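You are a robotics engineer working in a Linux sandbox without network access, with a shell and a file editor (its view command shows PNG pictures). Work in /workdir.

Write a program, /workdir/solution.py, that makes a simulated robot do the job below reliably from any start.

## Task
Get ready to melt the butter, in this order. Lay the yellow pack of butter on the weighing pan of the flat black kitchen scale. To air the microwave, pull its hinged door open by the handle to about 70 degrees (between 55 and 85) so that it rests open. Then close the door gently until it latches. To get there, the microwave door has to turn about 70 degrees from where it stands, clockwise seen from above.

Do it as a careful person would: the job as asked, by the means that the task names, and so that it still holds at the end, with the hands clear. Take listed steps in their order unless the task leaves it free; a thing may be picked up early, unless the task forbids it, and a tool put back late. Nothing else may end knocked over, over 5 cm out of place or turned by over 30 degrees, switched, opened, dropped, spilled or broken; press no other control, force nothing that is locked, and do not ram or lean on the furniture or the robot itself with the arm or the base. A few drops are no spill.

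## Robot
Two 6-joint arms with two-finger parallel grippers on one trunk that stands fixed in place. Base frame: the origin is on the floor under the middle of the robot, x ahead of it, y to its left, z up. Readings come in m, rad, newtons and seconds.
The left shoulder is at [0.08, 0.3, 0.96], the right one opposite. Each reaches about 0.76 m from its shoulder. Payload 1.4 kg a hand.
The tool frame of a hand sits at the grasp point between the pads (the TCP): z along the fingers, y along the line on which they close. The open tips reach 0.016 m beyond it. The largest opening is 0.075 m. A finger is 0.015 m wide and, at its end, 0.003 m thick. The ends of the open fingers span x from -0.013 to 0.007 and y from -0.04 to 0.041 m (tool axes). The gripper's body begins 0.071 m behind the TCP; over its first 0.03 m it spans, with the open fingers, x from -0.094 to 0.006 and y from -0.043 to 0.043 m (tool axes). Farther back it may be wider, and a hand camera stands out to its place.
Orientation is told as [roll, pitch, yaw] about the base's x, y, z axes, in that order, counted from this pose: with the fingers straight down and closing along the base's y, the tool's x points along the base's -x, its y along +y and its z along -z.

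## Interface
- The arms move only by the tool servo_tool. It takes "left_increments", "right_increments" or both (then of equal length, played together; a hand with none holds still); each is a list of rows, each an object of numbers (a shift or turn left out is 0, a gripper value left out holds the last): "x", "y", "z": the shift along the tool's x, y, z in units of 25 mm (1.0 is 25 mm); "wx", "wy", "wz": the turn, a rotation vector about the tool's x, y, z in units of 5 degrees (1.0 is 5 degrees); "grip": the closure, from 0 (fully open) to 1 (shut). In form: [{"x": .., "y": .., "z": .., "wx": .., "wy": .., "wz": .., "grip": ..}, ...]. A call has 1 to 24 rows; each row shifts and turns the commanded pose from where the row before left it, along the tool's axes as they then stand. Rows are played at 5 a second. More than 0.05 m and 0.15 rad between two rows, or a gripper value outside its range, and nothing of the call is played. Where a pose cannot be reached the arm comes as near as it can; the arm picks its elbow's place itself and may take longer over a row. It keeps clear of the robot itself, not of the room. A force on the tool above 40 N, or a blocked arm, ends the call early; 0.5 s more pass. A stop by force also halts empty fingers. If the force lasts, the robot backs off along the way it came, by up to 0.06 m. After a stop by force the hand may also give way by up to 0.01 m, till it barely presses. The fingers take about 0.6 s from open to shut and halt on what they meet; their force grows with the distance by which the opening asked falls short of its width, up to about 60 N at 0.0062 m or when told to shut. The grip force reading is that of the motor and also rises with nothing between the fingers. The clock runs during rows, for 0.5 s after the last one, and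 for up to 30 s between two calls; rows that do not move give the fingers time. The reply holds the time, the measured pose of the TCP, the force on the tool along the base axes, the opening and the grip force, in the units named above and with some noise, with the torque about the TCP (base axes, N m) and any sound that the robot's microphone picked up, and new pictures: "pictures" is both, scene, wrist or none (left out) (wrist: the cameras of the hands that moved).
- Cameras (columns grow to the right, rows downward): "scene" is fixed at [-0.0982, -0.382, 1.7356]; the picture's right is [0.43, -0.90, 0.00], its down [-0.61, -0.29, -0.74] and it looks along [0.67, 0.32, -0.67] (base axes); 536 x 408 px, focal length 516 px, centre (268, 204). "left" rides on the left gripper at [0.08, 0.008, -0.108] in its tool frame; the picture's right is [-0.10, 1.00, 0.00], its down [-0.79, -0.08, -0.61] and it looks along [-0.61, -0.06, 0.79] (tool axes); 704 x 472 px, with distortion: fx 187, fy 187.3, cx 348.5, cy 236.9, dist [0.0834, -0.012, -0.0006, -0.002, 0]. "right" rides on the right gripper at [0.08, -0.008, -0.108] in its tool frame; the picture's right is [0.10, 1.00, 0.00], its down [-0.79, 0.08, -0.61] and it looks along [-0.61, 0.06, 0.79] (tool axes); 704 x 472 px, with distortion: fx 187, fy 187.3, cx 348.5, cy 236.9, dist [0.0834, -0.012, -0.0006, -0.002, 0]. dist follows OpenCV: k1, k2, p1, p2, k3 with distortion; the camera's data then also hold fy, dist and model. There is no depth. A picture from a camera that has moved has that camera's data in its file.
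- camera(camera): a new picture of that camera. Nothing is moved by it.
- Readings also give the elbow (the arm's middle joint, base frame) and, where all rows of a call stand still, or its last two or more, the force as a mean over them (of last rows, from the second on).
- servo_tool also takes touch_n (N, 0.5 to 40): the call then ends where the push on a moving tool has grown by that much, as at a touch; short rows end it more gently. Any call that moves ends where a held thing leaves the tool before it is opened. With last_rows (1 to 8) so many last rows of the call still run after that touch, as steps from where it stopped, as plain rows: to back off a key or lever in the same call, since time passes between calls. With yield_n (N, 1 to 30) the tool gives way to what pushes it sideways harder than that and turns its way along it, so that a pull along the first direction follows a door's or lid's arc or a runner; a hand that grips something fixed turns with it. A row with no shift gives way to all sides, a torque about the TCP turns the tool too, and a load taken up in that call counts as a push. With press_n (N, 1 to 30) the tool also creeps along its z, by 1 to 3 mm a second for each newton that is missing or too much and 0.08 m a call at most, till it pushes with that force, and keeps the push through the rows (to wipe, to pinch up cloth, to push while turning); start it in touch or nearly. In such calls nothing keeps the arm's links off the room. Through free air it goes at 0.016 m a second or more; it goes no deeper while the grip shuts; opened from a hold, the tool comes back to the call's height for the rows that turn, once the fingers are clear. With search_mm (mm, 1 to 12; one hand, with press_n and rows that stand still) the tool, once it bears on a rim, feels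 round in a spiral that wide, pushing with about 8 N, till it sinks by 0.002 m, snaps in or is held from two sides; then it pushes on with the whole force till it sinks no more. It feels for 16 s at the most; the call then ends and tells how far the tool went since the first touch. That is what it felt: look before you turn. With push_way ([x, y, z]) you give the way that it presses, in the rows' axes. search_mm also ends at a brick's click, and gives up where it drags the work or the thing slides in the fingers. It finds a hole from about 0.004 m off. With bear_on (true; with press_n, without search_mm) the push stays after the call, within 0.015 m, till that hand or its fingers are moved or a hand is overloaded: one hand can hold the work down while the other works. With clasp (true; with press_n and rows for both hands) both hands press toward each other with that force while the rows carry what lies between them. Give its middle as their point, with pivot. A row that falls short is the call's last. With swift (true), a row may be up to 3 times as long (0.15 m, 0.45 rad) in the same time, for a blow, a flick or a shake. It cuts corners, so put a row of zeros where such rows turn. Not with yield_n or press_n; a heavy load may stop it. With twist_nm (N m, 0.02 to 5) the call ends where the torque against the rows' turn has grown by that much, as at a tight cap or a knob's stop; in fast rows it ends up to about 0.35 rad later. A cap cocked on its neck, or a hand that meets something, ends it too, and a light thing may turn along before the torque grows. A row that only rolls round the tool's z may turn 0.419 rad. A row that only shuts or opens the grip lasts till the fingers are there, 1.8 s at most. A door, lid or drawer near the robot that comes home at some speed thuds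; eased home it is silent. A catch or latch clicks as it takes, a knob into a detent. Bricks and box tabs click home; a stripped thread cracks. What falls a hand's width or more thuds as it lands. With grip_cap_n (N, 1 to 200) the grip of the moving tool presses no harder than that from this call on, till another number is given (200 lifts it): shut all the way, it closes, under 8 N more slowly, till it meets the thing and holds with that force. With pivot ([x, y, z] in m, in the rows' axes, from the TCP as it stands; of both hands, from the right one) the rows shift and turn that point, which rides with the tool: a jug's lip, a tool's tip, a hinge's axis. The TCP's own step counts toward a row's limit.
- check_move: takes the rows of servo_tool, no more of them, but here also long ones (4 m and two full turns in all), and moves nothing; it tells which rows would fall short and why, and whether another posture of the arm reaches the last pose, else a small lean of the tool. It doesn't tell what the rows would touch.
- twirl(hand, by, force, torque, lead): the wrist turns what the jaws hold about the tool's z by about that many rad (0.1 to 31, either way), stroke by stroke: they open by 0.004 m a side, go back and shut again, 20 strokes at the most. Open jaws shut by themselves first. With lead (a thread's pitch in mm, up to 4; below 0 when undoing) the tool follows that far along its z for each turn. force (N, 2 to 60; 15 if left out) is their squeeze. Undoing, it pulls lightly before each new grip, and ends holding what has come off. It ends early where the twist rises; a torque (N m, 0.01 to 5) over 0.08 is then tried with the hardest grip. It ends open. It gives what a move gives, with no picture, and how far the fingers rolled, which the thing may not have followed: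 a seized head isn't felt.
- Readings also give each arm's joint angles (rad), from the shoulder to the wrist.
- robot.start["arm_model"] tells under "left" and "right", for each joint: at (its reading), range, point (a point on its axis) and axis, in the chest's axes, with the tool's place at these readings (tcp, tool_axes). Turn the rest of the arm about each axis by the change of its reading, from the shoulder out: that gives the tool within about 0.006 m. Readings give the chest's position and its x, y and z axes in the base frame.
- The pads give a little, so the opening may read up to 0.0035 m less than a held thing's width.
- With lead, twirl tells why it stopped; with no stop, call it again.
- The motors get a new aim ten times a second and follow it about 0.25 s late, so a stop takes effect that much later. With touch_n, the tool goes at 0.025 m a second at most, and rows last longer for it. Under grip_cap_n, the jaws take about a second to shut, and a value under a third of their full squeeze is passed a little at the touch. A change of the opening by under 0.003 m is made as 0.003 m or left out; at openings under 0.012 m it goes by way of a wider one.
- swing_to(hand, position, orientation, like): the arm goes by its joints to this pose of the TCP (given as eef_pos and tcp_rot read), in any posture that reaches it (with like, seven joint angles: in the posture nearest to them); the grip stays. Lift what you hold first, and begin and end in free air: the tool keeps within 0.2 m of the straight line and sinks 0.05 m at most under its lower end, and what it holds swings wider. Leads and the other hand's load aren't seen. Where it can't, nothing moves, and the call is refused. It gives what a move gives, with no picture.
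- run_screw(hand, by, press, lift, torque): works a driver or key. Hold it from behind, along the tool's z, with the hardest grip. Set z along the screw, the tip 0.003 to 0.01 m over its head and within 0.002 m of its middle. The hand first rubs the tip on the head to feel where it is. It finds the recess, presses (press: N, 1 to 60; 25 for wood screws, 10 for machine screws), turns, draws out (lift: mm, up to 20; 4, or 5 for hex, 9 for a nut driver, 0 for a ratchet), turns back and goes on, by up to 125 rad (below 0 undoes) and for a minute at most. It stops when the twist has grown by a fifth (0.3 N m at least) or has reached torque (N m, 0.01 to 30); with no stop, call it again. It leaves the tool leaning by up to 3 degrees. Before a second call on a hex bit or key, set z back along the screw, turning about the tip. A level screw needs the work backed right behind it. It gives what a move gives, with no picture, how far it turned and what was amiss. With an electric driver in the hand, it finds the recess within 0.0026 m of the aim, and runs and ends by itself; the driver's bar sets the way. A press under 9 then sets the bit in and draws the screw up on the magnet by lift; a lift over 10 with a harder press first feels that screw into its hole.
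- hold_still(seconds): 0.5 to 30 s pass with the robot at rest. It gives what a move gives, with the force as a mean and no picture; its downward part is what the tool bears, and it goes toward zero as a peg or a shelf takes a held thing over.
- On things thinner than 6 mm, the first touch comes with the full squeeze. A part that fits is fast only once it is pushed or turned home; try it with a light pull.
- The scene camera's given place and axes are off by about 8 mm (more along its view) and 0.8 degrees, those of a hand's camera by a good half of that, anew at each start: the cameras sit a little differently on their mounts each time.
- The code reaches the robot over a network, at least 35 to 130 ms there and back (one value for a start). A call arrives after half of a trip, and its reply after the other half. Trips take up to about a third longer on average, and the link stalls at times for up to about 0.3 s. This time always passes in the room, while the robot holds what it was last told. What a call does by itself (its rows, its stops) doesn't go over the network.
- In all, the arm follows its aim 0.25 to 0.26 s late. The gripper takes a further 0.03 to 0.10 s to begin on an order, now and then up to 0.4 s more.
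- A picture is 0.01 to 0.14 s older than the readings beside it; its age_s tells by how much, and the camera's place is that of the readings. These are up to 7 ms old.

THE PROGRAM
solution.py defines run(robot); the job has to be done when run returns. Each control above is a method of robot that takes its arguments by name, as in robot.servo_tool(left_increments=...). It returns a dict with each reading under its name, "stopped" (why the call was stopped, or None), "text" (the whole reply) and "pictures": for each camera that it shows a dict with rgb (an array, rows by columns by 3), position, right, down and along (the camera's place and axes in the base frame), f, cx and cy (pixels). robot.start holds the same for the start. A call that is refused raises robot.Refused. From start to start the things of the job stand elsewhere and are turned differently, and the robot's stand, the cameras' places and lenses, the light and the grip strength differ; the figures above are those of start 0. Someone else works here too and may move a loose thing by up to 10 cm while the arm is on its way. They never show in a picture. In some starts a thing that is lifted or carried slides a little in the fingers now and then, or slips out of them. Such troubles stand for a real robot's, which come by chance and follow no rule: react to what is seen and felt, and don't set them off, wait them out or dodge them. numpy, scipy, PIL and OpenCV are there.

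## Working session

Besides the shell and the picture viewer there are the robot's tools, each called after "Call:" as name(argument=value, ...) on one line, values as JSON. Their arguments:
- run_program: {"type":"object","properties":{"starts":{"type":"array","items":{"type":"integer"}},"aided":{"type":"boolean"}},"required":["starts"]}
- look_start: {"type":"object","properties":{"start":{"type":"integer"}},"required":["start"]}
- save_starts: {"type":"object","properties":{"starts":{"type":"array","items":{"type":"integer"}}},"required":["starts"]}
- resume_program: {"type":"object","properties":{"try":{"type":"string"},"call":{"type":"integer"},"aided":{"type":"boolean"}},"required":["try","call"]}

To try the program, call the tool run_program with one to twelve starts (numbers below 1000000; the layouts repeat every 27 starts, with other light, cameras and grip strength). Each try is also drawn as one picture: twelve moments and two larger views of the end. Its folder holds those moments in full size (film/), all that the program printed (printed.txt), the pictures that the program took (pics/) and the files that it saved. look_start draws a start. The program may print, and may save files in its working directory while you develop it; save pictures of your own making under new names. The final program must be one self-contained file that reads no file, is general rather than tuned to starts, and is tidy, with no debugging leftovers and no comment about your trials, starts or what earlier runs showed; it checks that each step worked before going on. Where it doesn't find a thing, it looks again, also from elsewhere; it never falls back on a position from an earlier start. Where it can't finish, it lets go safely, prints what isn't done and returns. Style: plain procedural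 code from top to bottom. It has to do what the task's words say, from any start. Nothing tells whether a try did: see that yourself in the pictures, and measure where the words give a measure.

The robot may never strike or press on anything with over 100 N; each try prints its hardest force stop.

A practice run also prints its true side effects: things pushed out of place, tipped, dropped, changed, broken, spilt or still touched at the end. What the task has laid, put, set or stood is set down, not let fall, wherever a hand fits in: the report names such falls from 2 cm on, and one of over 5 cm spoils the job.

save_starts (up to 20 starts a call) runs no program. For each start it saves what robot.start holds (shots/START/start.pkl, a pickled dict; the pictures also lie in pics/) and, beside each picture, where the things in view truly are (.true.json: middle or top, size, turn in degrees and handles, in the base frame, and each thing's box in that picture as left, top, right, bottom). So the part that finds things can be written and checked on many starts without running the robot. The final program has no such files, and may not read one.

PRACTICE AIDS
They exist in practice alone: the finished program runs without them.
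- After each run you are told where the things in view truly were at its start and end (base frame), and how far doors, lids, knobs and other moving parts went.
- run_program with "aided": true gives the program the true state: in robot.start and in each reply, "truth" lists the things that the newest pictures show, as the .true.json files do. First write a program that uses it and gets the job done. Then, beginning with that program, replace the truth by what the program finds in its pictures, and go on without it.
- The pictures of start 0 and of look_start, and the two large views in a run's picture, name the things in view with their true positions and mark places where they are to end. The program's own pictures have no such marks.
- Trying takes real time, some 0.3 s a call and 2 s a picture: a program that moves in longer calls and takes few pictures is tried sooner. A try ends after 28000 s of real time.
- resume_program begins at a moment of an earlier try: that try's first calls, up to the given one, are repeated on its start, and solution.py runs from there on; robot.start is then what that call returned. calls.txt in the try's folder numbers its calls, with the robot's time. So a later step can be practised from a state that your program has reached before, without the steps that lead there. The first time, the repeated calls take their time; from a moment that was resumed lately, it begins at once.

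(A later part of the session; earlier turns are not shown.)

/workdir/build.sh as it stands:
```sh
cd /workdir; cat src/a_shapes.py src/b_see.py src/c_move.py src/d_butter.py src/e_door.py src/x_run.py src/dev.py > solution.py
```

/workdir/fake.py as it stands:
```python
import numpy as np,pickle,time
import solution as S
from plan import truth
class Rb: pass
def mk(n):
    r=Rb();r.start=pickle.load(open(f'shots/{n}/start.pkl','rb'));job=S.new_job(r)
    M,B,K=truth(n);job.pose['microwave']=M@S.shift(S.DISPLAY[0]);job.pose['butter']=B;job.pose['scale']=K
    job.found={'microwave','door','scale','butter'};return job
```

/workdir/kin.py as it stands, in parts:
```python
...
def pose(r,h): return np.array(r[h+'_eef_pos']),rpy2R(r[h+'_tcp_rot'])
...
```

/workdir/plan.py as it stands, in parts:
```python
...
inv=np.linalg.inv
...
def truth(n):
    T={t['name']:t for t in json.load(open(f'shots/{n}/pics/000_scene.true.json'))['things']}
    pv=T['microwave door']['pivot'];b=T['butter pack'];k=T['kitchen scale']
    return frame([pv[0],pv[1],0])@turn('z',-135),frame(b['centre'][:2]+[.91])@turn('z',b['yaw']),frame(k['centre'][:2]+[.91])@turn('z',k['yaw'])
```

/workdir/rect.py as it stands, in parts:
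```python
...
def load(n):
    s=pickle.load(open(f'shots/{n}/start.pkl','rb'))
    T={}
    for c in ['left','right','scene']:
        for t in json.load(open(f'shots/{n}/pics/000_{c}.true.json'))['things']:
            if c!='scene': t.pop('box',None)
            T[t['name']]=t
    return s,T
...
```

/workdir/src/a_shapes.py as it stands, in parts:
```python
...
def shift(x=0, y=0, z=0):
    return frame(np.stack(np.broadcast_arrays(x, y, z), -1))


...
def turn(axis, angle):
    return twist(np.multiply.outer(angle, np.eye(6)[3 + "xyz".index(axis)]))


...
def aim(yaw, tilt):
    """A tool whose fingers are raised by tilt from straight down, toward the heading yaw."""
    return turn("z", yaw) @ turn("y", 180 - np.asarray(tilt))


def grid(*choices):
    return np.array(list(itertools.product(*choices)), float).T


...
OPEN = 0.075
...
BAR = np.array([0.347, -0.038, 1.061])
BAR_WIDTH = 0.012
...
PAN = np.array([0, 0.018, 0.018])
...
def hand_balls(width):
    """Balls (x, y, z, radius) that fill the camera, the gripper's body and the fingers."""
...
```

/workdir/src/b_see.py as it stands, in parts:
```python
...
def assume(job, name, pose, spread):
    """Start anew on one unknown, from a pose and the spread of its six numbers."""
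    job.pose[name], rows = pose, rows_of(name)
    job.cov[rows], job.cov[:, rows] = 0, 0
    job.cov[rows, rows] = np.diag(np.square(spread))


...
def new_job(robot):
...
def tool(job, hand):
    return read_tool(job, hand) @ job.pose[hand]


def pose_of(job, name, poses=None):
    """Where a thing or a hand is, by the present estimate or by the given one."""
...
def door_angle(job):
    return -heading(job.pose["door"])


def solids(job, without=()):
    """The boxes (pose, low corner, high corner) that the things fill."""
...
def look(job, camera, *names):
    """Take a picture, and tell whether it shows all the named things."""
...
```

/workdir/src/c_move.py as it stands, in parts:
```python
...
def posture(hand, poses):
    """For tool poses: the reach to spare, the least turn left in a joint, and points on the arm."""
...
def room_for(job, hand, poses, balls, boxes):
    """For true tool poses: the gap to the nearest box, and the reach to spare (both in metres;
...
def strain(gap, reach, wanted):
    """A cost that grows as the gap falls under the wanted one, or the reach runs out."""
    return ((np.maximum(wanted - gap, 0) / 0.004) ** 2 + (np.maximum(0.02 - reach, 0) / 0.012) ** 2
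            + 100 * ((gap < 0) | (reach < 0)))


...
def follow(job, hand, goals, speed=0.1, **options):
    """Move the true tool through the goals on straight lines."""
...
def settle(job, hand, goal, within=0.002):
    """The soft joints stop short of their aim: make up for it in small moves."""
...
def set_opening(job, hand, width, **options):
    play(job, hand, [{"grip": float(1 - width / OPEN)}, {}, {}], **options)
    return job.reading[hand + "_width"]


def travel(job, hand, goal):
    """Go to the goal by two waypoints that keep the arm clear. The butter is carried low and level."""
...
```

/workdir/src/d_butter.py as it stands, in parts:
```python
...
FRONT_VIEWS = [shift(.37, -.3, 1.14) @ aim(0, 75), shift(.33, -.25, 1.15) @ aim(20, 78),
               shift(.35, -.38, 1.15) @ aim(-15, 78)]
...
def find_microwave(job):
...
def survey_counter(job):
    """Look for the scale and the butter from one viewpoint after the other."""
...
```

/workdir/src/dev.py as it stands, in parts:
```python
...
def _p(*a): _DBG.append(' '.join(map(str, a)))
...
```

View /workdir/runs/007_start8/film.png

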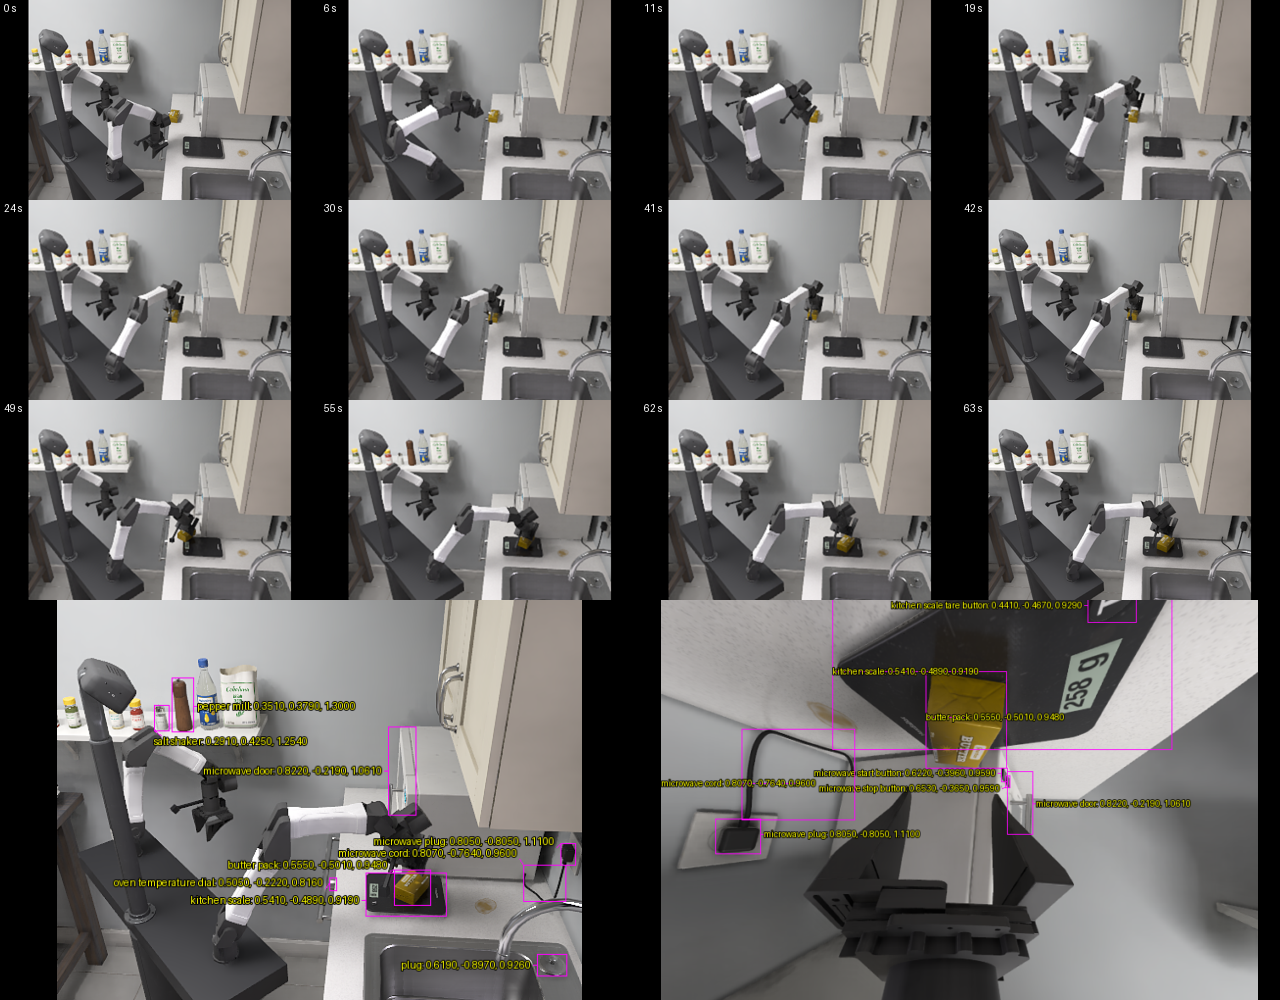

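```bash
cd /workdir; cat > t11.py <<'E'
from fake import *
import sys
from types import SimpleNamespace
np.set_printoptions(precision=3,suppress=True,linewidth=220)
H=np.array([truth(n)[0][:2,3] for n in range(27)]);print(np.unique(H.round(3),axis=0))
def table(job,hand,th):
    j=SimpleNamespace(**{**vars(job),'pose':{**job.pose,'door':S.turn('z',-th)}})
    yaw,pitch,h=S.grid(np.arange(-80,91,5),(-15,0,8,15),(1.03,1.06,1.09))
    P=S.pose_of(j,'door')@S.shift(S.BAR[0],S.BAR[1],h)@S.aim(90+yaw,90+pitch)
    g,r=S.room_for(j,hand,np.stack([P,P@S.shift(z=-.06)]),S.hand_balls(.036),S.solids(j,['handle','butter']))
    return yaw,pitch,h,g.min(0),r.min(0)
for n in map(int,sys.argv[1:]):
    job=mk(n);print('layout',n,H[n])
    for hand in('right','left'):
        for th in (0,10,20,25,30,35,40,50,60,65,70):
            yaw,pitch,h,g,r=table(job,hand,th)
            ok=(g>.008)&(r>.005)
            if ok.any():
                i=np.argmax(np.where(g>.008,r,-1))
                o=ok&(pitch==0)&(h==1.06)
                print(' ',hand,th,'yaw',yaw[ok].min(),yaw[ok].max(),'plain',(yaw[o].min(),yaw[o].max()) if o.any() else None,'best reach %.3f'%r[i],yaw[i],pitch[i],h[i])
E
python t11.py 1 11 | sed 's/np.float64//g'
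```

```text
[[ 0.909 -0.042]
 [ 0.944 -0.077]
 [ 0.944 -0.006]
 [ 0.979 -0.042]
 [ 0.979  0.029]
 [ 1.015 -0.006]
 [ 1.015  0.064]
 [ 1.085  0.064]]
layout 1 [ 0.909 -0.042]
  right 0 yaw -10.0 70.0 plain ((-10.0), (50.0)) best reach 0.142 30.0 0.0 1.09
  right 10 yaw 5.0 80.0 plain ((5.0), (80.0)) best reach 0.154 50.0 -15.0 1.03
  right 20 yaw 20.0 80.0 plain ((20.0), (80.0)) best reach 0.154 75.0 -15.0 1.06
  right 25 yaw 25.0 80.0 plain ((30.0), (80.0)) best reach 0.153 70.0 -15.0 1.03
  right 30 yaw 35.0 80.0 plain ((40.0), (80.0)) best reach 0.143 75.0 -15.0 1.03
  right 35 yaw 45.0 80.0 plain ((45.0), (80.0)) best reach 0.124 80.0 0.0 1.09
  right 40 yaw 55.0 80.0 plain ((55.0), (80.0)) best reach 0.097 80.0 0.0 1.03
  right 50 yaw 65.0 80.0 plain ((65.0), (80.0)) best reach 0.054 80.0 8.0 1.06
  right 60 yaw 80.0 80.0 plain None best reach 0.010 80.0 8.0 1.03
  left 10 yaw -10.0 35.0 plain ((0.0), (25.0)) best reach 0.028 10.0 15.0 1.06
  left 20 yaw -25.0 70.0 plain ((-20.0), (65.0)) best reach 0.084 25.0 8.0 1.03
  left 25 yaw -25.0 80.0 plain ((-20.0), (80.0)) best reach 0.097 30.0 0.0 1.03
  left 30 yaw -25.0 80.0 plain ((-25.0), (80.0)) best reach 0.115 25.0 0.0 1.03
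  left 35 yaw -20.0 80.0 plain ((-20.0), (80.0)) best reach 0.127 50.0 0.0 1.06
  left 40 yaw -10.0 80.0 plain ((40.0), (80.0)) best reach 0.133 50.0 0.0 1.09
  left 50 yaw 35.0 80.0 plain ((60.0), (80.0)) best reach 0.141 80.0 0.0 1.09
  left 60 yaw 55.0 80.0 plain None best reach 0.105 60.0 0.0 1.03
  left 65 yaw 70.0 80.0 plain None best reach 0.104 70.0 0.0 1.03
layout 11 [1.085 0.064]
  right 10 yaw 50.0 80.0 plain ((60.0), (80.0)) best reach 0.023 70.0 8.0 1.06
  right 20 yaw 55.0 80.0 plain ((70.0), (80.0)) best reach 0.034 80.0 15.0 1.06
  right 25 yaw 65.0 80.0 plain ((75.0), (80.0)) best reach 0.031 80.0 15.0 1.03
  right 30 yaw 75.0 80.0 plain None best reach 0.017 80.0 15.0 1.03
  left 25 yaw 25.0 65.0 plain None best reach 0.021 45.0 15.0 1.03
  left 30 yaw 25.0 80.0 plain ((35.0), (70.0)) best reach 0.038 50.0 15.0 1.03
  left 35 yaw 25.0 80.0 plain ((35.0), (80.0)) best reach 0.053 60.0 15.0 1.03
  left 40 yaw 25.0 80.0 plain ((40.0), (80.0)) best reach 0.060 75.0 15.0 1.03
  left 50 yaw 35.0 80.0 plain ((60.0), (80.0)) best reach 0.070 80.0 8.0 1.03
  left 60 yaw 55.0 80.0 plain None best reach 0.059 80.0 15.0 1.03
  left 65 yaw 65.0 80.0 plain None best reach 0.042 80.0 15.0 1.03
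  left 70 yaw 75.0 80.0 plain None best reach 0.017 80.0 15.0 1.03
```

```bash
cd /workdir; cat > t12.py <<'E'
from fake import *
import sys
from types import SimpleNamespace
np.set_printoptions(precision=3,suppress=True,linewidth=220)
H=np.array([truth(n)[0][:2,3] for n in range(27)]).round(3)
for u in np.unique(H,axis=0): print(u,np.where((H==u).all(1))[0])
def show(n,hand,th):
    job=mk(n)
    j=SimpleNamespace(**{**vars(job),'pose':{**job.pose,'door':S.turn('z',-th)}})
    yaw,pitch,h,d,roll=S.grid(np.arange(-20,101,5),(-30,-15,0,8,15,22),(1.02,1.06,1.10),(0,-.005),(0,))
    P=S.pose_of(j,'door')@S.shift(S.BAR[0],S.BAR[1],h)@S.aim(90+yaw,90+pitch)@S.shift(z=d)
    PP=np.stack([P,P@S.shift(z=-.05)])
    g,r=S.room_for(j,hand,PP,S.hand_balls(.036),S.solids(j,['handle','butter']))
    c=S.strain(g.min(0),r.min(0),.012)
    print(n,hand,th)
    for i in np.argsort(c)[:5]:
        R,sl,_=S.posture(hand,PP[:,i]);print('   ',yaw[i],pitch[i],h[i],d[i],'gap',g[:,i],'reach',R,'slack',sl)
show(11,'right',0);show(1,'left',70);show(1,'left',65);show(11,'left',70);show(11,'left',27)
E
python t12.py
```

```text
[ 0.909 -0.042] [ 1 13 15 18 20 26]
[ 0.944 -0.077] [8 9]
[ 0.944 -0.006] [ 0  2  4  5  6 17 19 21]
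[ 0.979 -0.042] [ 7 23 25]
[0.979 0.029] [12 14]
[ 1.015 -0.006] [16]
[1.015 0.064] [ 3 10 24]
[1.085 0.064] [11 22]
11 right 0
    50.0 8.0 1.06 -0.005 gap [0.013 0.018] reach [0.006 0.055] slack [0.841 0.901]
    50.0 22.0 1.1 -0.005 gap [0.012 0.023] reach [0.005 0.053] slack [0.784 0.592]
    45.0 8.0 1.06 -0.005 gap [0.014 0.018] reach [0.003 0.051] slack [0.797 0.913]
    50.0 15.0 1.1 -0.005 gap [0.013 0.027] reach [0.003 0.052] slack [0.816 0.796]
    55.0 8.0 1.06 -0.005 gap [0.008 0.018] reach [0.007 0.057] slack [0.855 0.896]
1 left 70
    85.0 0.0 1.02 -0.005 gap [0.009 0.022] reach [0.184 0.229] slack [0.714 0.652]
    85.0 8.0 1.06 -0.005 gap [0.009 0.018] reach [0.186 0.232] slack [0.579 0.488]
    85.0 8.0 1.02 -0.005 gap [0.009 0.024] reach [0.197 0.244] slack [0.431 0.321]
    85.0 15.0 1.06 -0.005 gap [0.008 0.023] reach [0.194 0.241] slack [0.337 0.206]
    80.0 15.0 1.06 -0.005 gap [0.008 0.014] reach [0.188 0.232] slack [0.331 0.197]
1 left 65
    80.0 8.0 1.02 -0.005 gap [0.012 0.028] reach [0.205 0.253] slack [0.42  0.312]
    75.0 15.0 1.06 -0.005 gap [0.012 0.028] reach [0.197 0.243] slack [0.324 0.193]
    70.0 8.0 1.02 -0.005 gap [0.012 0.019] reach [0.194 0.237] slack [0.423 0.313]
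    75.0 8.0 1.02 -0.005 gap [0.013 0.029] reach [0.201 0.246] slack [0.421 0.313]
    75.0 0.0 1.02 -0.005 gap [0.013 0.026] reach [0.188 0.231] slack [0.709 0.649]
11 left 70
    80.0 8.0 1.02 -0.005 gap [0.012 0.028] reach [0.02  0.058] slack [0.854 0.744]
    80.0 15.0 1.02 -0.005 gap [0.012 0.027] reach [0.022 0.058] slack [0.733 0.497]
    80.0 15.0 1.06 -0.005 gap [0.012 0.027] reach [0.017 0.055] slack [0.845 0.599]
    80.0 22.0 1.02 -0.005 gap [0.011 0.025] reach [0.017 0.051] slack [0.554 0.296]
    80.0 22.0 1.06 -0.005 gap [0.011 0.025] reach [0.015 0.051] slack [0.648 0.383]
11 left 27
    35.0 8.0 1.02 -0.005 gap [0.016 0.04 ] reach [0.026 0.073] slack [0.931 0.735]
    60.0 22.0 1.06 -0.005 gap [0.012 0.04 ] reach [0.023 0.069] slack [0.687 0.424]
    40.0 22.0 1.02 -0.005 gap [0.015 0.035] reach [0.029 0.074] slack [0.58  0.325]
    65.0 22.0 1.02 -0.005 gap [0.012 0.018] reach [0.02  0.063] slack [0.611 0.342]
    35.0 22.0 1.06 -0.005 gap [0.016 0.055] reach [0.023 0.068] slack [0.688 0.425]
```

```bash
cd /workdir; cat > src/e_door.py <<'E'
# ---------------------------------------------------------------- the door

# Neither arm reaches the handle all along its arc, so the door changes hands on the way.
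HANDOVER, AIRING = 27, 70
BAR_OPENING = 0.036


def with_door_at(job, angle):
    return SimpleNamespace(**{**vars(job), "pose": {**job.pose, "door": turn("z", -angle)}})


def on_bar(job, angle, grip):
    """The tool at the handle with the door at that angle. It keeps its heading all along the arc."""
    return pose_of(job, "microwave") @ turn("z", -angle) @ shift(*BAR[:2]) @ turn("z", angle) @ grip


def choose_bar_grip(job, hand, target):
    """The grip on the bar, and the angle up to the target, that leave the arm the most room."""
    yaw, pitch, height, short = grid(np.arange(-20, 66, 5), (0, 8, 15), (1.02, 1.04, 1.06, 1.09), (0, .004, .008))
    grips = shift(z=height) @ aim(90 + yaw, 90 + pitch) @ shift(z=-short)
    balls, angles = hand_balls(BAR_OPENING), np.linspace(door_angle(job), target, 12)
    held, ends = [], []
    for angle in angles:
        poses = on_bar(job, angle, grips) @ shift(z=-np.array([[0], [0.05], [0.1]]))
        costs = strain(*room_for(job, hand, poses, balls, solids(with_door_at(job, angle), ["handle"])), 0.014)
        held.append(costs[0])
        ends.append(costs[1:].max(0))
    cost = np.maximum.accumulate(held) + (ends[0] + np.array(ends)) / 2 + pitch / 15 + short / 0.004
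    cost += (abs(angles - target) / (3 if target == AIRING else 0.3))[:, None]
    end, best = np.unravel_index(cost.argmin(), cost.shape)
    job.last_grip = [v[best] for v in (yaw, pitch, height, short)], angles[end], np.array(held)[:, best], ends[0][best], ends[end][best], cost.min()
    return grips[best], angles[end]


def holds_bar(job, hand):
    return abs(job.reading[hand + "_width"] - BAR_WIDTH) < 0.005


def take_bar(job, hand, grip):
    """Come to the handle in stages, with a look at each, and grip it."""
    travel(job, hand, on_bar(job, door_angle(job), grip) @ shift(z=-0.1))
    if not look(job, hand, "microwave"):
        return False
    set_opening(job, hand, BAR_OPENING)
    for back in (0.045, 0):
        goal = on_bar(job, door_angle(job), grip) @ shift(z=-back)
        if not (follow(job, hand, [goal], 0.05) and settle(job, hand, goal)):
            return False
        if back:
            look(job, hand, "microwave")
    set_opening(job, hand, 0, grip_cap_n=BAR_GRIP)
    return holds_bar(job, hand)


def swing_door(job, hand, target):
    """Take the door by its handle, turn it toward the target angle, and let go."""
    grip, target = choose_bar_grip(job, hand, target)
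    if take_bar(job, hand, grip):
        start = door_angle(job)
        arc = on_bar(job, np.linspace(start, target, int(abs(target - start) / 2.5) + 2)[1:], grip)
        follow(job, hand, arc, 0.04)
        settle(job, hand, arc[-1], 0.004)
        bar = (inv(pose_of(job, "microwave")) @ tool(job, hand) @ inv(grip))[:2, 3]
        angle = np.degrees(np.arctan2(BAR[1], BAR[0]) - np.arctan2(bar[1], bar[0]))
        assume(job, "door", turn("z", -angle), [0, 0, 0, 0, 0, 1.5])
        _p('felt door', angle, 'radius', norm(bar) - norm(BAR[:2]))
    set_opening(job, hand, BAR_OPENING)
    follow(job, hand, [tool(job, hand) @ shift(z=-0.09)], 0.05)
    set_opening(job, hand, OPEN)
    return look(job, hand, "microwave")


E
cat > src/x_run.py <<'E'
BUTTER_GRIP = 60
BAR_GRIP = 40


def run(robot):
    job = new_job(robot)
    home = tool(job, "left")
    find_microwave(job)
    survey_counter(job)
    job.pose["butter"] = job.pose["scale"] @ shift(*PAN)
    swing_door(job, "right", HANDOVER)
    travel(job, "right", FRONT_VIEWS[0])
    look(job, "right", "microwave")
    swing_door(job, "left", AIRING)
    robot.hold_still(seconds=2)
    look(job, "scene", "microwave")
    swing_door(job, "left", HANDOVER)
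    travel(job, "left", home)
    swing_door(job, "right", 0)
E
sh build.sh
cat > t13.py <<'E'
from fake import *
for n in (1,8,0,7,12,16,3,11):
    job=mk(n);job.pose['butter']=job.pose['scale']@S.shift(*S.PAN)
    for hand,a,b in(('right',0,27),('left',27,70),('left',66,27),('right',27,0)):
        job.pose['door']=S.turn('z',-a);t=time.time()
        S.choose_bar_grip(job,hand,b);g=job.last_grip
        print(n,hand,np.array(g[0]),'%.0f'%g[1],g[2].round(1),'%.1f %.1f %.1f %.1fs'%(*g[3:],time.time()-t))
E
python t13.py
```

```text
1 right [15.    0.    1.04  0.  ] 27 [0.  0.  0.  0.  0.  0.  0.  0.1 0.2 0.3 0.4 0.5] 0.0 0.0 0.5 2.3s
1 left [10.    0.    1.02  0.  ] 66 [0.3 0.4 0.6 0.7 0.8 0.8 0.8 0.8 0.7 0.6 0.4 6.7] 0.0 0.0 2.2 3.0s
1 left [10.    0.    1.02  0.  ] 27 [0.4 0.5 0.7 0.8 0.8 0.9 0.8 0.8 0.7 0.5 0.4 0.3] 0.0 0.0 0.9 2.9s
1 right [15.    0.    1.04  0.  ] 0 [0.5 0.4 0.3 0.2 0.1 0.  0.  0.  0.  0.  0.  0. ] 0.0 0.0 0.5 2.3s
8 right [10.    0.    1.04  0.  ] 27 [0.  0.  0.  0.  0.  0.  0.  0.  0.  0.1 0.2 0.3] 0.0 0.0 0.3 2.6s
8 left [10.    0.    1.02  0.  ] 66 [0.3 0.4 0.6 0.7 0.8 0.8 0.8 0.8 0.7 0.6 0.4 3.9] 0.0 0.0 2.2 3.1s
8 left [10.    0.    1.02  0.  ] 27 [0.4 0.5 0.7 0.8 0.8 0.9 0.8 0.8 0.7 0.5 0.4 0.3] 0.0 0.0 0.9 3.1s
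8 right [10.    0.    1.04  0.  ] 0 [0.3 0.2 0.1 0.  0.  0.  0.  0.  0.  0.  0.  0. ] 0.0 0.0 0.3 2.5s
0 right [15.    0.    1.04  0.  ] 27 [0.  0.  0.  0.  0.  0.  0.  0.1 0.2 0.3 0.4 0.5] 0.0 0.0 0.5 2.4s
0 left [5.   0.   1.02 0.  ] 70 [0.1 0.2 0.4 0.5 0.7 0.8 0.8 0.9 0.8 0.7 0.6 0.4] 0.0 0.0 0.9 3.1s
0 left [5.   0.   1.02 0.  ] 27 [0.6 0.7 0.8 0.8 0.9 0.8 0.7 0.6 0.5 0.3 0.2 0.1] 0.0 0.0 0.9 3.1s
0 right [15.    0.    1.04  0.  ] 0 [0.5 0.4 0.3 0.2 0.1 0.  0.  0.  0.  0.  0.  0. ] 0.0 0.0 0.5 2.4s
7 right [10.    0.    1.04  0.  ] 27 [0.  0.  0.  0.  0.  0.  0.  0.  0.  0.1 0.2 0.3] 0.0 0.0 0.3 2.5s
7 left [5.   0.   1.02 0.  ] 70 [0.1 0.2 0.4 0.5 0.7 0.8 0.8 0.9 0.8 0.7 0.6 0.4] 0.0 0.0 0.9 3.0s
7 left [5.   0.   1.02 0.  ] 27 [0.6 0.7 0.8 0.8 0.9 0.8 0.7 0.6 0.5 0.3 0.2 0.1] 0.0 0.0 0.9 3.0s
7 right [10.    0.    1.04  0.  ] 0 [0.3 0.2 0.1 0.  0.  0.  0.  0.  0.  0.  0.  0. ] 0.0 0.0 0.3 2.6s
12 right [15.    0.    1.04  0.  ] 27 [0.  0.  0.  0.  0.  0.  0.  0.1 0.2 0.3 0.4 0.5] 0.0 0.0 0.5 2.5s
12 left [-20.     0.     1.02   0.  ] 70 [0.  0.  0.  0.  0.  0.  0.  0.2 0.3 0.5 0.6 0.7] 0.0 0.2 0.8 3.2s
12 left [-20.     0.     1.02   0.  ] 27 [0.6 0.5 0.3 0.2 0.1 0.  0.  0.  0.  0.  0.  0. ] 0.0 0.0 0.6 3.4s
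12 right [15.    0.    1.04  0.  ] 0 [0.5 0.4 0.3 0.2 0.1 0.  0.  0.  0.  0.  0.  0. ] 0.0 0.0 0.5 2.4s
16 right [10.    0.    1.04  0.  ] 27 [0.  0.  0.  0.  0.  0.  0.  0.  0.  0.1 0.2 0.3] 0.0 0.0 0.3 2.6s
16 left [-15.     0.     1.02   0.  ] 70 [0.  0.  0.  0.  0.  0.1 0.2 0.4 0.5 0.7 0.8 0.8] 0.0 0.0 0.8 3.1s
16 left [-20.     0.     1.02   0.  ] 27 [0.6 0.5 0.3 0.2 0.1 0.  0.  0.  0.  0.  0.  0.5] 0.0 0.0 0.6 3.1s
16 right [10.    0.    1.04  0.  ] 0 [0.3 0.2 0.1 0.  0.  0.  0.  0.  0.  0.  0.  0. ] 0.0 0.0 0.3 2.5s
3 right [25.    0.    1.04  0.  ] 27 [0.  0.  0.  0.1 0.2 0.3 0.4 0.5 0.6 0.7 0.7 0.8] 0.0 0.0 0.8 2.3s
3 left [-15.     0.     1.02   0.  ] 70 [0.  0.  0.  0.  0.  0.1 0.2 0.4 0.5 0.7 0.8 0.8] 0.0 0.0 0.8 3.3s
3 left [-20.     0.     1.02   0.  ] 27 [0.6 0.5 0.3 0.2 0.1 0.  0.  0.  0.  0.  0.  0. ] 0.2 0.0 0.7 3.2s
3 right [25.    0.    1.04  0.  ] 0 [0.8 0.7 0.7 0.6 0.5 0.4 0.3 0.2 0.1 0.  0.  0. ] 0.0 0.0 0.8 2.2s
11 right [50.     8.     1.06   0.004] 27 [1.8 0.7 0.3 0.2 0.2 0.2 0.3 0.3 0.2 0.2 0.2 0.2] 0.5 0.0 3.6 1.8s
11 left [10.    8.    1.02  0.  ] 70 [0.3 0.5 0.7 0.8 0.9 1.  0.9 0.9 0.8 0.6 0.4 1.3] 0.0 0.0 1.8 3.1s
11 left [10.    0.    1.02  0.  ] 27 [0.4 0.5 0.7 0.8 0.8 0.9 0.8 0.8 0.7 0.5 0.4 0.6] 0.0 0.0 0.9 3.1s
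11 right [50.     8.     1.06   0.004] 0 [0.2 0.2 0.2 0.2 0.3 0.3 0.2 0.2 0.2 0.3 0.7 1.8] 0.0 0.5 3.6 1.9s
```

```bash
cd /workdir; sed -i 's|+ pitch / 15 + short / 0.004$|+ pitch / 15 + short / 0.004\n    cost += abs(height - BAR[2]) / 0.06|' src/e_door.py; sh build.sh
```

```text
(no output)
```

Call:
run_program(starts=[8])

```text
start 8: the program ran to its end; ended at 161 s after 77 calls; force stops 0; side effects: butter pack on the floor; picture: runs/008_start8/film.png
truly, at the start (base frame, m): butter pack middle [0.629, -0.158, 0.93], turned 36.0 degrees; kitchen scale pan top [0.554, -0.501, 0.928], turned -135.0 degrees; microwave door middle [0.822, -0.219, 1.061], turned to 0.0 degrees (shut 0.0, open 100.0); kitchen scale tare button middle [0.441, -0.467, 0.929], slid to -0.0 (shut 0.0, open 0.002); oven temperature dial middle [0.505, -0.222, 0.816], turned to -0.0 degrees (shut 0.0, open 260.0); kitchen scale middle [0.541, -0.489, 0.919], turned -135.0 degrees; microwave start button middle [0.622, -0.396, 0.959], slid to -0.0 (shut 0.0, open 0.002); microwave time dial middle [0.631, -0.374, 1.067], turned to -0.0 degrees (shut 0.0, open 330.0); salt shaker middle [0.291, 0.425, 1.254], turned -45.0 degrees; pepper mill middle [0.351, 0.379, 1.3], turned -45.0 degrees
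truly, at the end (base frame, m): kitchen scale pan top [0.554, -0.501, 0.928], turned -135.0 degrees; microwave door middle [0.822, -0.219, 1.061], turned to 0.0 degrees (shut 0.0, open 100.0); microwave time dial middle [0.631, -0.374, 1.067], turned to -0.0 degrees (shut 0.0, open 330.0); microwave stop button middle [0.653, -0.365, 0.959], slid to -0.0 (shut 0.0, open 0.002); microwave start button middle [0.622, -0.396, 0.959], slid to -0.0 (shut 0.0, open 0.002); oven temperature dial middle [0.505, -0.222, 0.816], turned to -0.0 degrees (shut 0.0, open 260.0); kitchen scale middle [0.541, -0.489, 0.919], turned -135.0 degrees; kitchen scale tare button middle [0.441, -0.467, 0.929], slid to -0.0 (shut 0.0, open 0.002); oven mode dial middle [0.746, 0.018, 0.816], turned to 0.0 degrees (shut 0.0, open 270.0); salt shaker middle [0.291, 0.425, 1.254], turned -45.0 degrees; pepper mill middle [0.351, 0.379, 1.3], turned -45.0 degrees
truly, parts that move: microwave door turns from 0 (shut) to 100 (open) degrees: 0 at the start, 0 to 63.9 on the way, 0 at the end; kitchen scale tare button slides from 0 (shut) to 2 (open) mm: -0 at the start, -0 to -0 on the way, -0 at the end; oven temperature dial turns from 0 (shut) to 260 (open) degrees: -0 at the start, -0 to -0 on the way, -0 at the end; microwave start button slides from 0 (shut) to 2 (open) mm: -0 at the start, -0 to -0 on the way, -0 at the end; microwave time dial turns from 0 (shut) to 330 (open) degrees: -0 at the start, -0 to -0 on the way, -0 at the end; microwave stop button slides from 0 (shut) to 2 (open) mm: -0 at the start, -0 to -0 on the way, -0 at the end; microwave turntable turns from 0 (shut) to 90 (open) degrees: 0 at the start, 0 to 0 on the way, 0 at the end; oven mode dial turns from 0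 (shut) to 270 (open) degrees: 0 at the start, 0 to 0 on the way, 0 at the end
```

```bash
cd /workdir; cat runs/008_start8/dbg.txt | grep -v 'fit [a-z]* [okNO]* [0-9/]* chi [0-9]* [0-9.s]* [rl]'
```

```text
  #1 t1.8 right 6rows [ 0.3031 -0.2983  0.9953] F [-1.9, 0.3, -3.9] w 0.075 0.1 
  #2 t5.7 right 16rows [ 0.3712 -0.2991  1.1451] F [0.1, -0.2, 0.9] w 0.075 0.1 
  #3 fit right ok 132/132 chi 2 0.7s microwave [ 0.9539 -0.0983 -0.    ] -137.0 door -0.0 right err [-0.3 -0.3 -0.1] [ 0.3 -0.7  2.1] mount [ 3.  -7.4  1.3]
  #4 t9.9 right 9rows [ 0.3794 -0.3277  1.0899] F [-3.8, 1.4, -4.9] w 0.075 0.1 
  #5 fit right ok 91/91 chi 3 0.3s microwave [ 0.9415 -0.0749 -0.0002] -134.4 door -0.0 right err [ 1.1 -2.1 -2.2] [-2.3 -0.9  1.3] mount [ 3.  -7.7  1.6]
  #5 fit right ok 68/74 chi 0 0.5s scale [ 0.5429 -0.4905  0.9102] -134.0 
  #5 fit right ok 41/49 chi 4 0.5s butter [ 0.6244 -0.1634  0.91  ] -150.3 tilt 0 
  #6 t18.2 right 12rows [ 0.591  -0.2458  1.0599] F [-2.1, -1.8, 1.6] w 0.075 0.0 
  #7 t19.0 right 1rows [ 0.5919 -0.2393  1.0631] F [-4.3, -2.1, -1.0] w 0.075 0.0 
  #8 fit right ok 120/126 chi 3 0.4s microwave [ 0.9393 -0.0697 -0.0008] -134.1 door 0.0 right err [ 1.6 -1.1  0.5] [-2.2 -0.7  1.3] mount [ 2.9 -7.6  1.6]
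  #9 t22.1 right 3rows [ 0.5925 -0.239   1.0644] F [-4.2, -1.8, -0.4] w 0.0359 0.0 
  #10 t23.8 right 5rows [ 0.6322 -0.2625  1.0626] F [-8.8, -2.4, -1.0] w 0.0359 0.1 
  #11 t24.6 right 1rows [ 0.6338 -0.2652  1.0609] F [-5.3, -1.3, -0.5] w 0.0359 0.0 
  #12 fit right ok 101/110 chi 4 0.4s microwave [ 0.9398 -0.0705 -0.0009] -134.2 door 0.0 right err [ 1.5  1.  -1.2] [-2.3 -0.5  1.3] mount [ 2.9 -7.6  1.6]
  #13 t27.9 right 5rows [ 0.6711 -0.2931  1.0611] F [-7.1, -1.6, -0.1] w 0.0359 0.0 
  #14 t29.9 right 3rows [ 0.6711 -0.2939  1.0616] F [-4.6, -1.9, -0.4] w 0.0116 37.1 
  #15 t35.0 right 22rows [ 0.6034 -0.1577  1.0612] F [-0.3, -4.4, 0.1] w 0.0112 36.0 
  #16 t36.0 right 2rows [ 0.6007 -0.1481  1.0611] F [-0.7, -2.7, 1.1] w 0.0112 35.9 
felt door 26.81519031741426 radius -0.0013882966352901094
  #17 t37.5 right 3rows [ 0.5976 -0.1411  1.0604] F [-3.5, -2.0, -0.2] w 0.0363 0.1 
  #18 t40.1 right 10rows [ 0.5239 -0.0908  1.0506] F [5.8, 5.5, 1.2] w 0.0363 0.1 
  #19 t41.7 right 3rows [ 0.5237 -0.0909  1.0512] F [3.4, 2.4, -1.3] w 0.075 0.0 
  #20 fit right ok 122/124 chi 1 0.4s microwave [ 0.94   -0.0707 -0.0009] -134.2 door 26.9 right err [ 2.3 -0.7  0.5] [-2.3 -0.5  1.2] mount [ 2.8 -7.7  1.6]
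  #21 t46.3 right 12rows [ 0.3659 -0.2999  1.1371] F [-1.5, 2.5, -4.7] w 0.075 0.0 
  #22 t47.2 right 1rows [ 0.3693 -0.2992  1.1444] F [-0.5, -0.2, -2.5] w 0.075 0.0 
  #23 fit right ok 68/72 chi 2 0.4s microwave [ 0.9395 -0.0685 -0.0009] -134.1 door 27.0 right err [ 1.2  0.3 -2.4] [-2.4 -0.7  1.4] mount [ 2.8 -7.7  1.6]
  #24 t57.2 left 23rows [ 0.5154 -0.0855  1.0237] F [-1.6, 3.6, -0.9] w 0.075 0.0 
  #25 fit left ok 117/119 chi 6 0.4s microwave [ 0.9388 -0.068  -0.0004] -134.1 door 26.9 left err [7.7 1.4 1.7] [-0.3  2.5  3.5] mount [ 0.1 -2.1 -0.9]
  #26 t60.3 left 3rows [ 0.5155 -0.0858  1.0241] F [-3.3, 2.6, 0.6] w 0.0359 0.1 
  #27 t62.3 left 6rows [ 0.5563 -0.1234  1.0476] F [-6.9, 5.6, 1.0] w 0.0359 0.1 
  #28 t63.4 left 2rows [ 0.5595 -0.1207  1.0454] F [-1.4, 1.3, 0.7] w 0.0359 0.0 
  #29 t64.2 left 1rows [ 0.5588 -0.1197  1.04  ] F [-0.2, -0.5, 2.2] w 0.0359 0.1 
  #30 fit left ok 111/121 chi 0 0.4s microwave [ 0.9387 -0.0679 -0.0004] -134.0 door 26.9 left err [8.3 0.7 1.7] [-0.2  2.5  3.5] mount [ 0.1 -2.2 -1. ]
  #31 t67.4 left 5rows [ 0.5951 -0.1423  1.0436] F [-9.3, 8.1, 1.0] w 0.0359 0.0 
  #32 t68.3 left 1rows [ 0.5959 -0.1449  1.0479] F [-5.0, 4.0, -0.9] w 0.0359 0.1 
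  #33 t70.3 left 3rows [ 0.5938 -0.1475  1.0477] F [-5.0, 3.6, -0.6] w 0.0118 38.7 
  #34 t75.7 left 24rows [0.5962 0.0162 1.046 ] F [6.3, -4.0, 1.3] w 0.0118 39.0  heard: thud
  #35 t78.2 left 9rows [0.617  0.0772 1.0448] F [-1.8, -4.0, -1.8] w 0.0118 38.8  the left forearm leant on something, up to 8 N
  #36 t79.2 left 2rows [0.6177 0.0788 1.0446] F [-7.4, -5.4, -1.2] w 0.0118 38.6  the left forearm leant on something, up to 19 N
  #37 t80.3 left 2rows [0.6175 0.0779 1.0443] F [-13.5, -5.3, -2.7] w 0.0118 38.7  the left forearm leant on something, up to 29 N
  #38 t81.5 left 2rows [0.6177 0.0778 1.0441] F [-17.9, -6.7, -2.9] w 0.012 39.2  the left forearm leant on something, up to 33 N hardest press of base, trunk or arm so far: 33 N
  #39 t82.5 left 2rows [0.6183 0.0791 1.0443] F [-18.3, -7.4, -3.5] w 0.012 39.3  the left forearm leant on something, up to 36 N hardest press of base, trunk or arm so far: 36 N
felt door 66.00486161191185 radius 0.007365747261750877
  #40 t84.0 left 3rows [0.6169 0.0772 1.0364] F [-14.6, -9.9, -3.4] w 0.0359 0.1  the left forearm leant on something, up to 42 N hardest press of base, trunk or arm so far: 42 N
  #41 t85.3 left 10rows [0.6085 0.077  1.035 ] F [-6.3, -0.4, 0.5] w 0.0359 0.0 stopped in row 4 (left hand): the arm was blocked; the commanded pose is now the measured one the left forearm leant on something, up to 42 N hardest press of base, trunk or arm so far: 42 N stops so far: 1 stopped in row 4 (left hand): the arm was blocked; the commanded pose is now the measured one
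  #42 t86.9 left 3rows [0.6085 0.0766 1.035 ] F [-2.1, -0.3, 0.5] w 0.0749 0.1  the left forearm leant on something, up to 7 N hardest press of base, trunk or arm so far: 42 N stops so far: 1
  #43 fit left ok 100/119 chi 23 0.4s microwave [ 0.9386 -0.0685 -0.    ] -134.0 door 60.9 left err [12.4  4.4 -1.4] [0.3 2.4 2. ] mount [-1.   1.2  6. ]
  #45 fit scene ok 36/47 chi 1 0.4s microwave [ 0.9385 -0.0684 -0.    ] -134.0 door 60.9 
  #46 t96.5 left 6rows [0.5389 0.1205 1.0322] F [3.4, -1.5, -1.9] w 0.0749 0.1  the left forearm leant on something, up to 6 N hardest press of base, trunk or arm so far: 42 N stops so far: 1
  #47 t97.3 left 1rows [0.5359 0.1193 1.0324] F [5.2, -0.6, -3.8] w 0.0749 0.1  hardest press of base, trunk or arm so far: 42 N stops so far: 1
  #48 fit left ok 125/135 chi 3 0.4s microwave [ 0.9386 -0.0685 -0.0001] -134.0 door 60.8 left err [12.5  4.5 -3.6] [0.3 2.2 1.5] mount [-0.9  1.   6.5]
  #49 t101.0 left 3rows [0.5347 0.1188 1.0313] F [2.8, -0.4, -1.8] w 0.0359 0.0  hardest press of base, trunk or arm so far: 42 N stops so far: 1
  #50 t102.9 left 6rows [0.572  0.0801 1.0379] F [-6.1, 3.1, 0.3] w 0.0359 0.1  hardest press of base, trunk or arm so far: 42 N stops so far: 1
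  #51 t103.7 left 1rows [0.5783 0.0799 1.0322] F [-4.3, 1.5, -1.2] w 0.0359 0.1  hardest press of base, trunk or arm so far: 42 N stops so far: 1
  #52 fit left ok 117/127 chi 1 0.4s microwave [ 0.9386 -0.0685 -0.0001] -134.0 door 60.8 left err [12.9  3.8 -3.9] [0.4 2.2 1.6] mount [-0.9  1.   6.5]
  #53 t106.8 left 5rows [0.6127 0.0536 1.0345] F [-6.7, 2.9, -0.7] w 0.0359 0.0  hardest press of base, trunk or arm so far: 42 N stops so far: 1
  #54 t107.6 left 1rows [0.6143 0.0528 1.0318] F [-5.1, 2.7, -0.4] w 0.0359 0.0  hardest press of base, trunk or arm so far: 42 N stops so far: 1
  #55 t109.7 left 3rows [0.6146 0.0513 1.0331] F [-3.2, 1.1, 0.6] w 0.0118 39.0  hardest press of base, trunk or arm so far: 42 N stops so far: 1
  #56 t115.1 left 24rows [ 0.5927 -0.1201  1.0353] F [-10.5, 8.0, 1.2] w 0.0112 36.2  hardest press of base, trunk or arm so far: 42 N stops so far: 1
  #57 t116.5 left 4rows [ 0.5979 -0.1487  1.0358] F [-9.7, 6.7, 0.6] w 0.0112 36.4  hardest press of base, trunk or arm so far: 42 N stops so far: 1
  #58 t117.4 left 1rows [ 0.5987 -0.1508  1.0355] F [-9.4, 8.3, 0.4] w 0.0112 35.9  hardest press of base, trunk or arm so far: 42 N stops so far: 1
felt door 24.06173198759037 radius 0.014610605332421311
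  #59 t119.3 left 3rows [ 0.5981 -0.1514  1.0368] F [-0.1, 0.7, 0.8] w 0.0363 0.1  hardest press of base, trunk or arm so far: 42 N stops so far: 1
  #60 t121.7 left 9rows [ 0.5309 -0.0954  1.0181] F [4.4, -3.3, -0.3] w 0.0363 0.0  hardest press of base, trunk or arm so far: 42 N stops so far: 1
  #61 t123.2 left 3rows [ 0.5308 -0.0955  1.0178] F [3.3, -3.0, -0.5] w 0.075 0.0  hardest press of base, trunk or arm so far: 42 N stops so far: 1
  #62 fit left ok 112/119 chi 7 0.4s microwave [ 0.9389 -0.0687 -0.0001] -134.1 door 25.3 left err [17.5  5.3 -1.2] [0.4 2.4 2.6] mount [-0.9  1.   6.5]
  #63 t130.4 left 24rows [0.3357 0.2218 0.8698] F [4.3, -2.0, -1.7] w 0.075 0.1  hardest press of base, trunk or arm so far: 42 N stops so far: 1
  #64 t131.3 left 1rows [0.321  0.2401 0.8677] F [5.1, -2.1, -0.6] w 0.075 0.1  hardest press of base, trunk or arm so far: 42 N stops so far: 1
  #65 t137.2 right 12rows [ 0.518  -0.102   1.0612] F [-4.5, -5.2, -0.1] w 0.075 0.0  hardest press of base, trunk or arm so far: 42 N stops so far: 1
  #66 fit right ok 117/124 chi 1 0.4s microwave [ 0.939  -0.0678 -0.0001] -134.0 door 25.2 right err [0.7 0.2 0.2] [-2.3 -0.6  1.3] mount [ 2.8 -7.7  1.6]
  #67 t140.8 right 3rows [ 0.5188 -0.1016  1.0613] F [-2.5, -2.5, -0.3] w 0.0365 0.2  hardest press of base, trunk or arm so far: 42 N stops so far: 1
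  #68 t142.6 right 6rows [ 0.5623 -0.1295  1.061 ] F [-6.8, -4.4, -0.1] w 0.0365 0.1  hardest press of base, trunk or arm so far: 42 N stops so far: 1
  #69 fit right ok 114/120 chi 2 0.5s microwave [ 0.9392 -0.0681 -0.0002] -134.1 door 25.3 right err [ 0.6  1.6 -1.2] [-2.3 -0.5  1.4] mount [ 2.6 -7.7  1.7]
  #70 t145.9 right 5rows [ 0.6004 -0.1558  1.0624] F [-5.9, -2.4, -0.7] w 0.0365 0.0  hardest press of base, trunk or arm so far: 42 N stops so far: 1
  #71 t146.8 right 1rows [ 0.6016 -0.1575  1.0602] F [-1.5, -0.2, 0.1] w 0.0365 0.1  hardest press of base, trunk or arm so far: 42 N stops so far: 1
  #72 t148.8 right 3rows [ 0.6045 -0.1546  1.0587] F [-2.9, 0.0, 0.6] w 0.0108 35.7  hardest press of base, trunk or arm so far: 42 N stops so far: 1
  #73 t154.1 right 23rows [ 0.6703 -0.2914  1.0588] F [-6.5, -1.5, 0.4] w 0.0106 33.8  hardest press of base, trunk or arm so far: 42 N stops so far: 1
felt door 0.6272357776667689 radius 0.003528699021358883
  #74 t155.5 right 3rows [ 0.6674 -0.2957  1.0596] F [-5.0, -1.1, -1.2] w 0.0357 0.0  heard: click hardest press of base, trunk or arm so far: 42 N stops so far: 1
  #75 t158.1 right 10rows [ 0.5966 -0.2453  1.0538] F [5.7, 2.1, 0.1] w 0.0357 0.0  hardest press of base, trunk or arm so far: 42 N stops so far: 1
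  #76 t160.0 right 3rows [ 0.5969 -0.2458  1.0533] F [0.0, -0.5, -0.7] w 0.0747 0.2  hardest press of base, trunk or arm so far: 42 N stops so far: 1
  #77 fit right ok 120/120 chi 0 0.4s microwave [ 0.9391 -0.0681 -0.0002] -134.1 door -0.1 right err [ 0.5  0.7 -1. ] [-2.3 -0.4  1.4] mount [ 2.6 -7.7  1.6]
```

```bash
cd /workdir; ls runs/008_start8/film runs/008_start8/pics | head -80; python - <<'E'
import pickle,numpy as np
from plan import truth,inv
np.set_printoptions(precision=3,suppress=True,linewidth=200)
log=pickle.load(open('runs/008_start8/log.pkl','rb'));M=truth(8)[0]
for i in (33,34,35,36,39,41,42,46,47,55):
    r=log[i][2];print(i,(inv(M)@np.r_[r['left_elbow'],1])[:3],(inv(M)@np.r_[r['left_eef_pos'],1])[:3],r['left_joint angles'])
print(log[39][2]['text'])
E
```

```text
runs/008_start8/film:
00_0s.png
01_11s.png
02_30s.png
03_40s.png
04_57s.png
05_67s.png
06_87s.png
07_96s.png
08_110s.png
09_123s.png
10_146s.png
11_161s.png

runs/008_start8/pics:
000_left.json
000_left.png
000_right.json
000_right.png
000_scene.json
000_scene.png
004_right.json
004_right.png
006_right.json
006_right.png
011_right.json
011_right.png
016_right.json
016_right.png
027_right.json
027_right.png
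031_right.json
031_right.png
034_left.json
034_left.png
040_left.json
040_left.png
057_left.json
057_left.png
059_scene.json
059_scene.png
063_left.json
063_left.png
068_left.json
068_left.png
081_left.json
081_left.png
086_right.json
086_right.png
090_right.json
090_right.png
100_right.json
100_right.png
33 [ 0.344 -0.675  1.136] [ 0.297 -0.198  1.048] [0.721, 0.84, 0.0, 1.328, -0.777, 1.681, 0.044]
34 [ 0.303 -0.744  1.185] [ 0.18  -0.312  1.046] [0.426, 0.55, 0.0, 1.866, -1.045, 1.368, 0.089]
35 [ 0.284 -0.755  1.186] [ 0.122 -0.34   1.045] [0.29, 0.539, 0.0, 1.883, -1.054, 1.264, 0.105]
36 [ 0.283 -0.755  1.186] [ 0.121 -0.341  1.045] [0.284, 0.541, 0.0, 1.881, -1.049, 1.255, 0.106]
39 [ 0.282 -0.756  1.186] [ 0.12  -0.341  1.044] [0.276, 0.541, 0.0, 1.868, -1.025, 1.225, 0.117]
41 [ 0.285 -0.76   1.189] [ 0.128 -0.346  1.035] [0.279, 0.518, 0.0, 1.908, -1.004, 1.225, 0.18]
42 [ 0.286 -0.759  1.189] [ 0.129 -0.346  1.035] [0.279, 0.518, 0.0, 1.908, -1.002, 1.227, 0.18]
46 [ 0.314 -0.823  1.217] [ 0.147 -0.426  1.032] [0.208, 0.234, 0.0, 2.227, -0.948, 1.11, 0.061]
47 [ 0.317 -0.826  1.218] [ 0.15  -0.427  1.032] [0.215, 0.22, 0.0, 2.236, -0.932, 1.117, 0.052]
55 [ 0.291 -0.755  1.189] [ 0.142 -0.324  1.033] [0.325, 0.524, 0.0, 1.784, -0.773, 1.223, 0.045]
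time: 82.5
left_eef_pos: [0.6183, 0.0791, 1.0443]
left_tcp_rot: [-2.857, -1.388, 2.227]
left_force: [-18.3, -7.4, -3.5]
left_moment: [0.52, -0.41, 0.27]
left_width: 0.012
left_grip_force: 39.3
left_joint angles: [0.276, 0.541, 0.0, 1.868, -1.025, 1.225, 0.117]
left_elbow: [0.21, 0.2579, 1.1859]
right_eef_pos: [0.3697, -0.2991, 1.1462]
right_tcp_rot: [-0.103, -1.307, 0.068]
right_force: [-0.3, -0.3, -1.4]
right_moment: [0.03, -0.06, -0.01]
right_width: 0.075
right_grip_force: 0.1
right_joint angles: [0.051, -0.688, 0.0, 2.147, 0.374, 1.656, -0.005]
right_elbow: [-0.0869, -0.3069, 1.164]
left joints allow a turn about the tool's z of: [2.094, -1.745]
the left forearm leant on something, up to 36 N
chest position: [-0.0007, -0.0009, 0.9601]
chest axes: [[1.0, 0.0, 0.0008], [0.0, 1.0, 0.0009], [-0.0008, -0.0009, 1.0]]
hardest press of base, trunk or arm so far: 36 N
```

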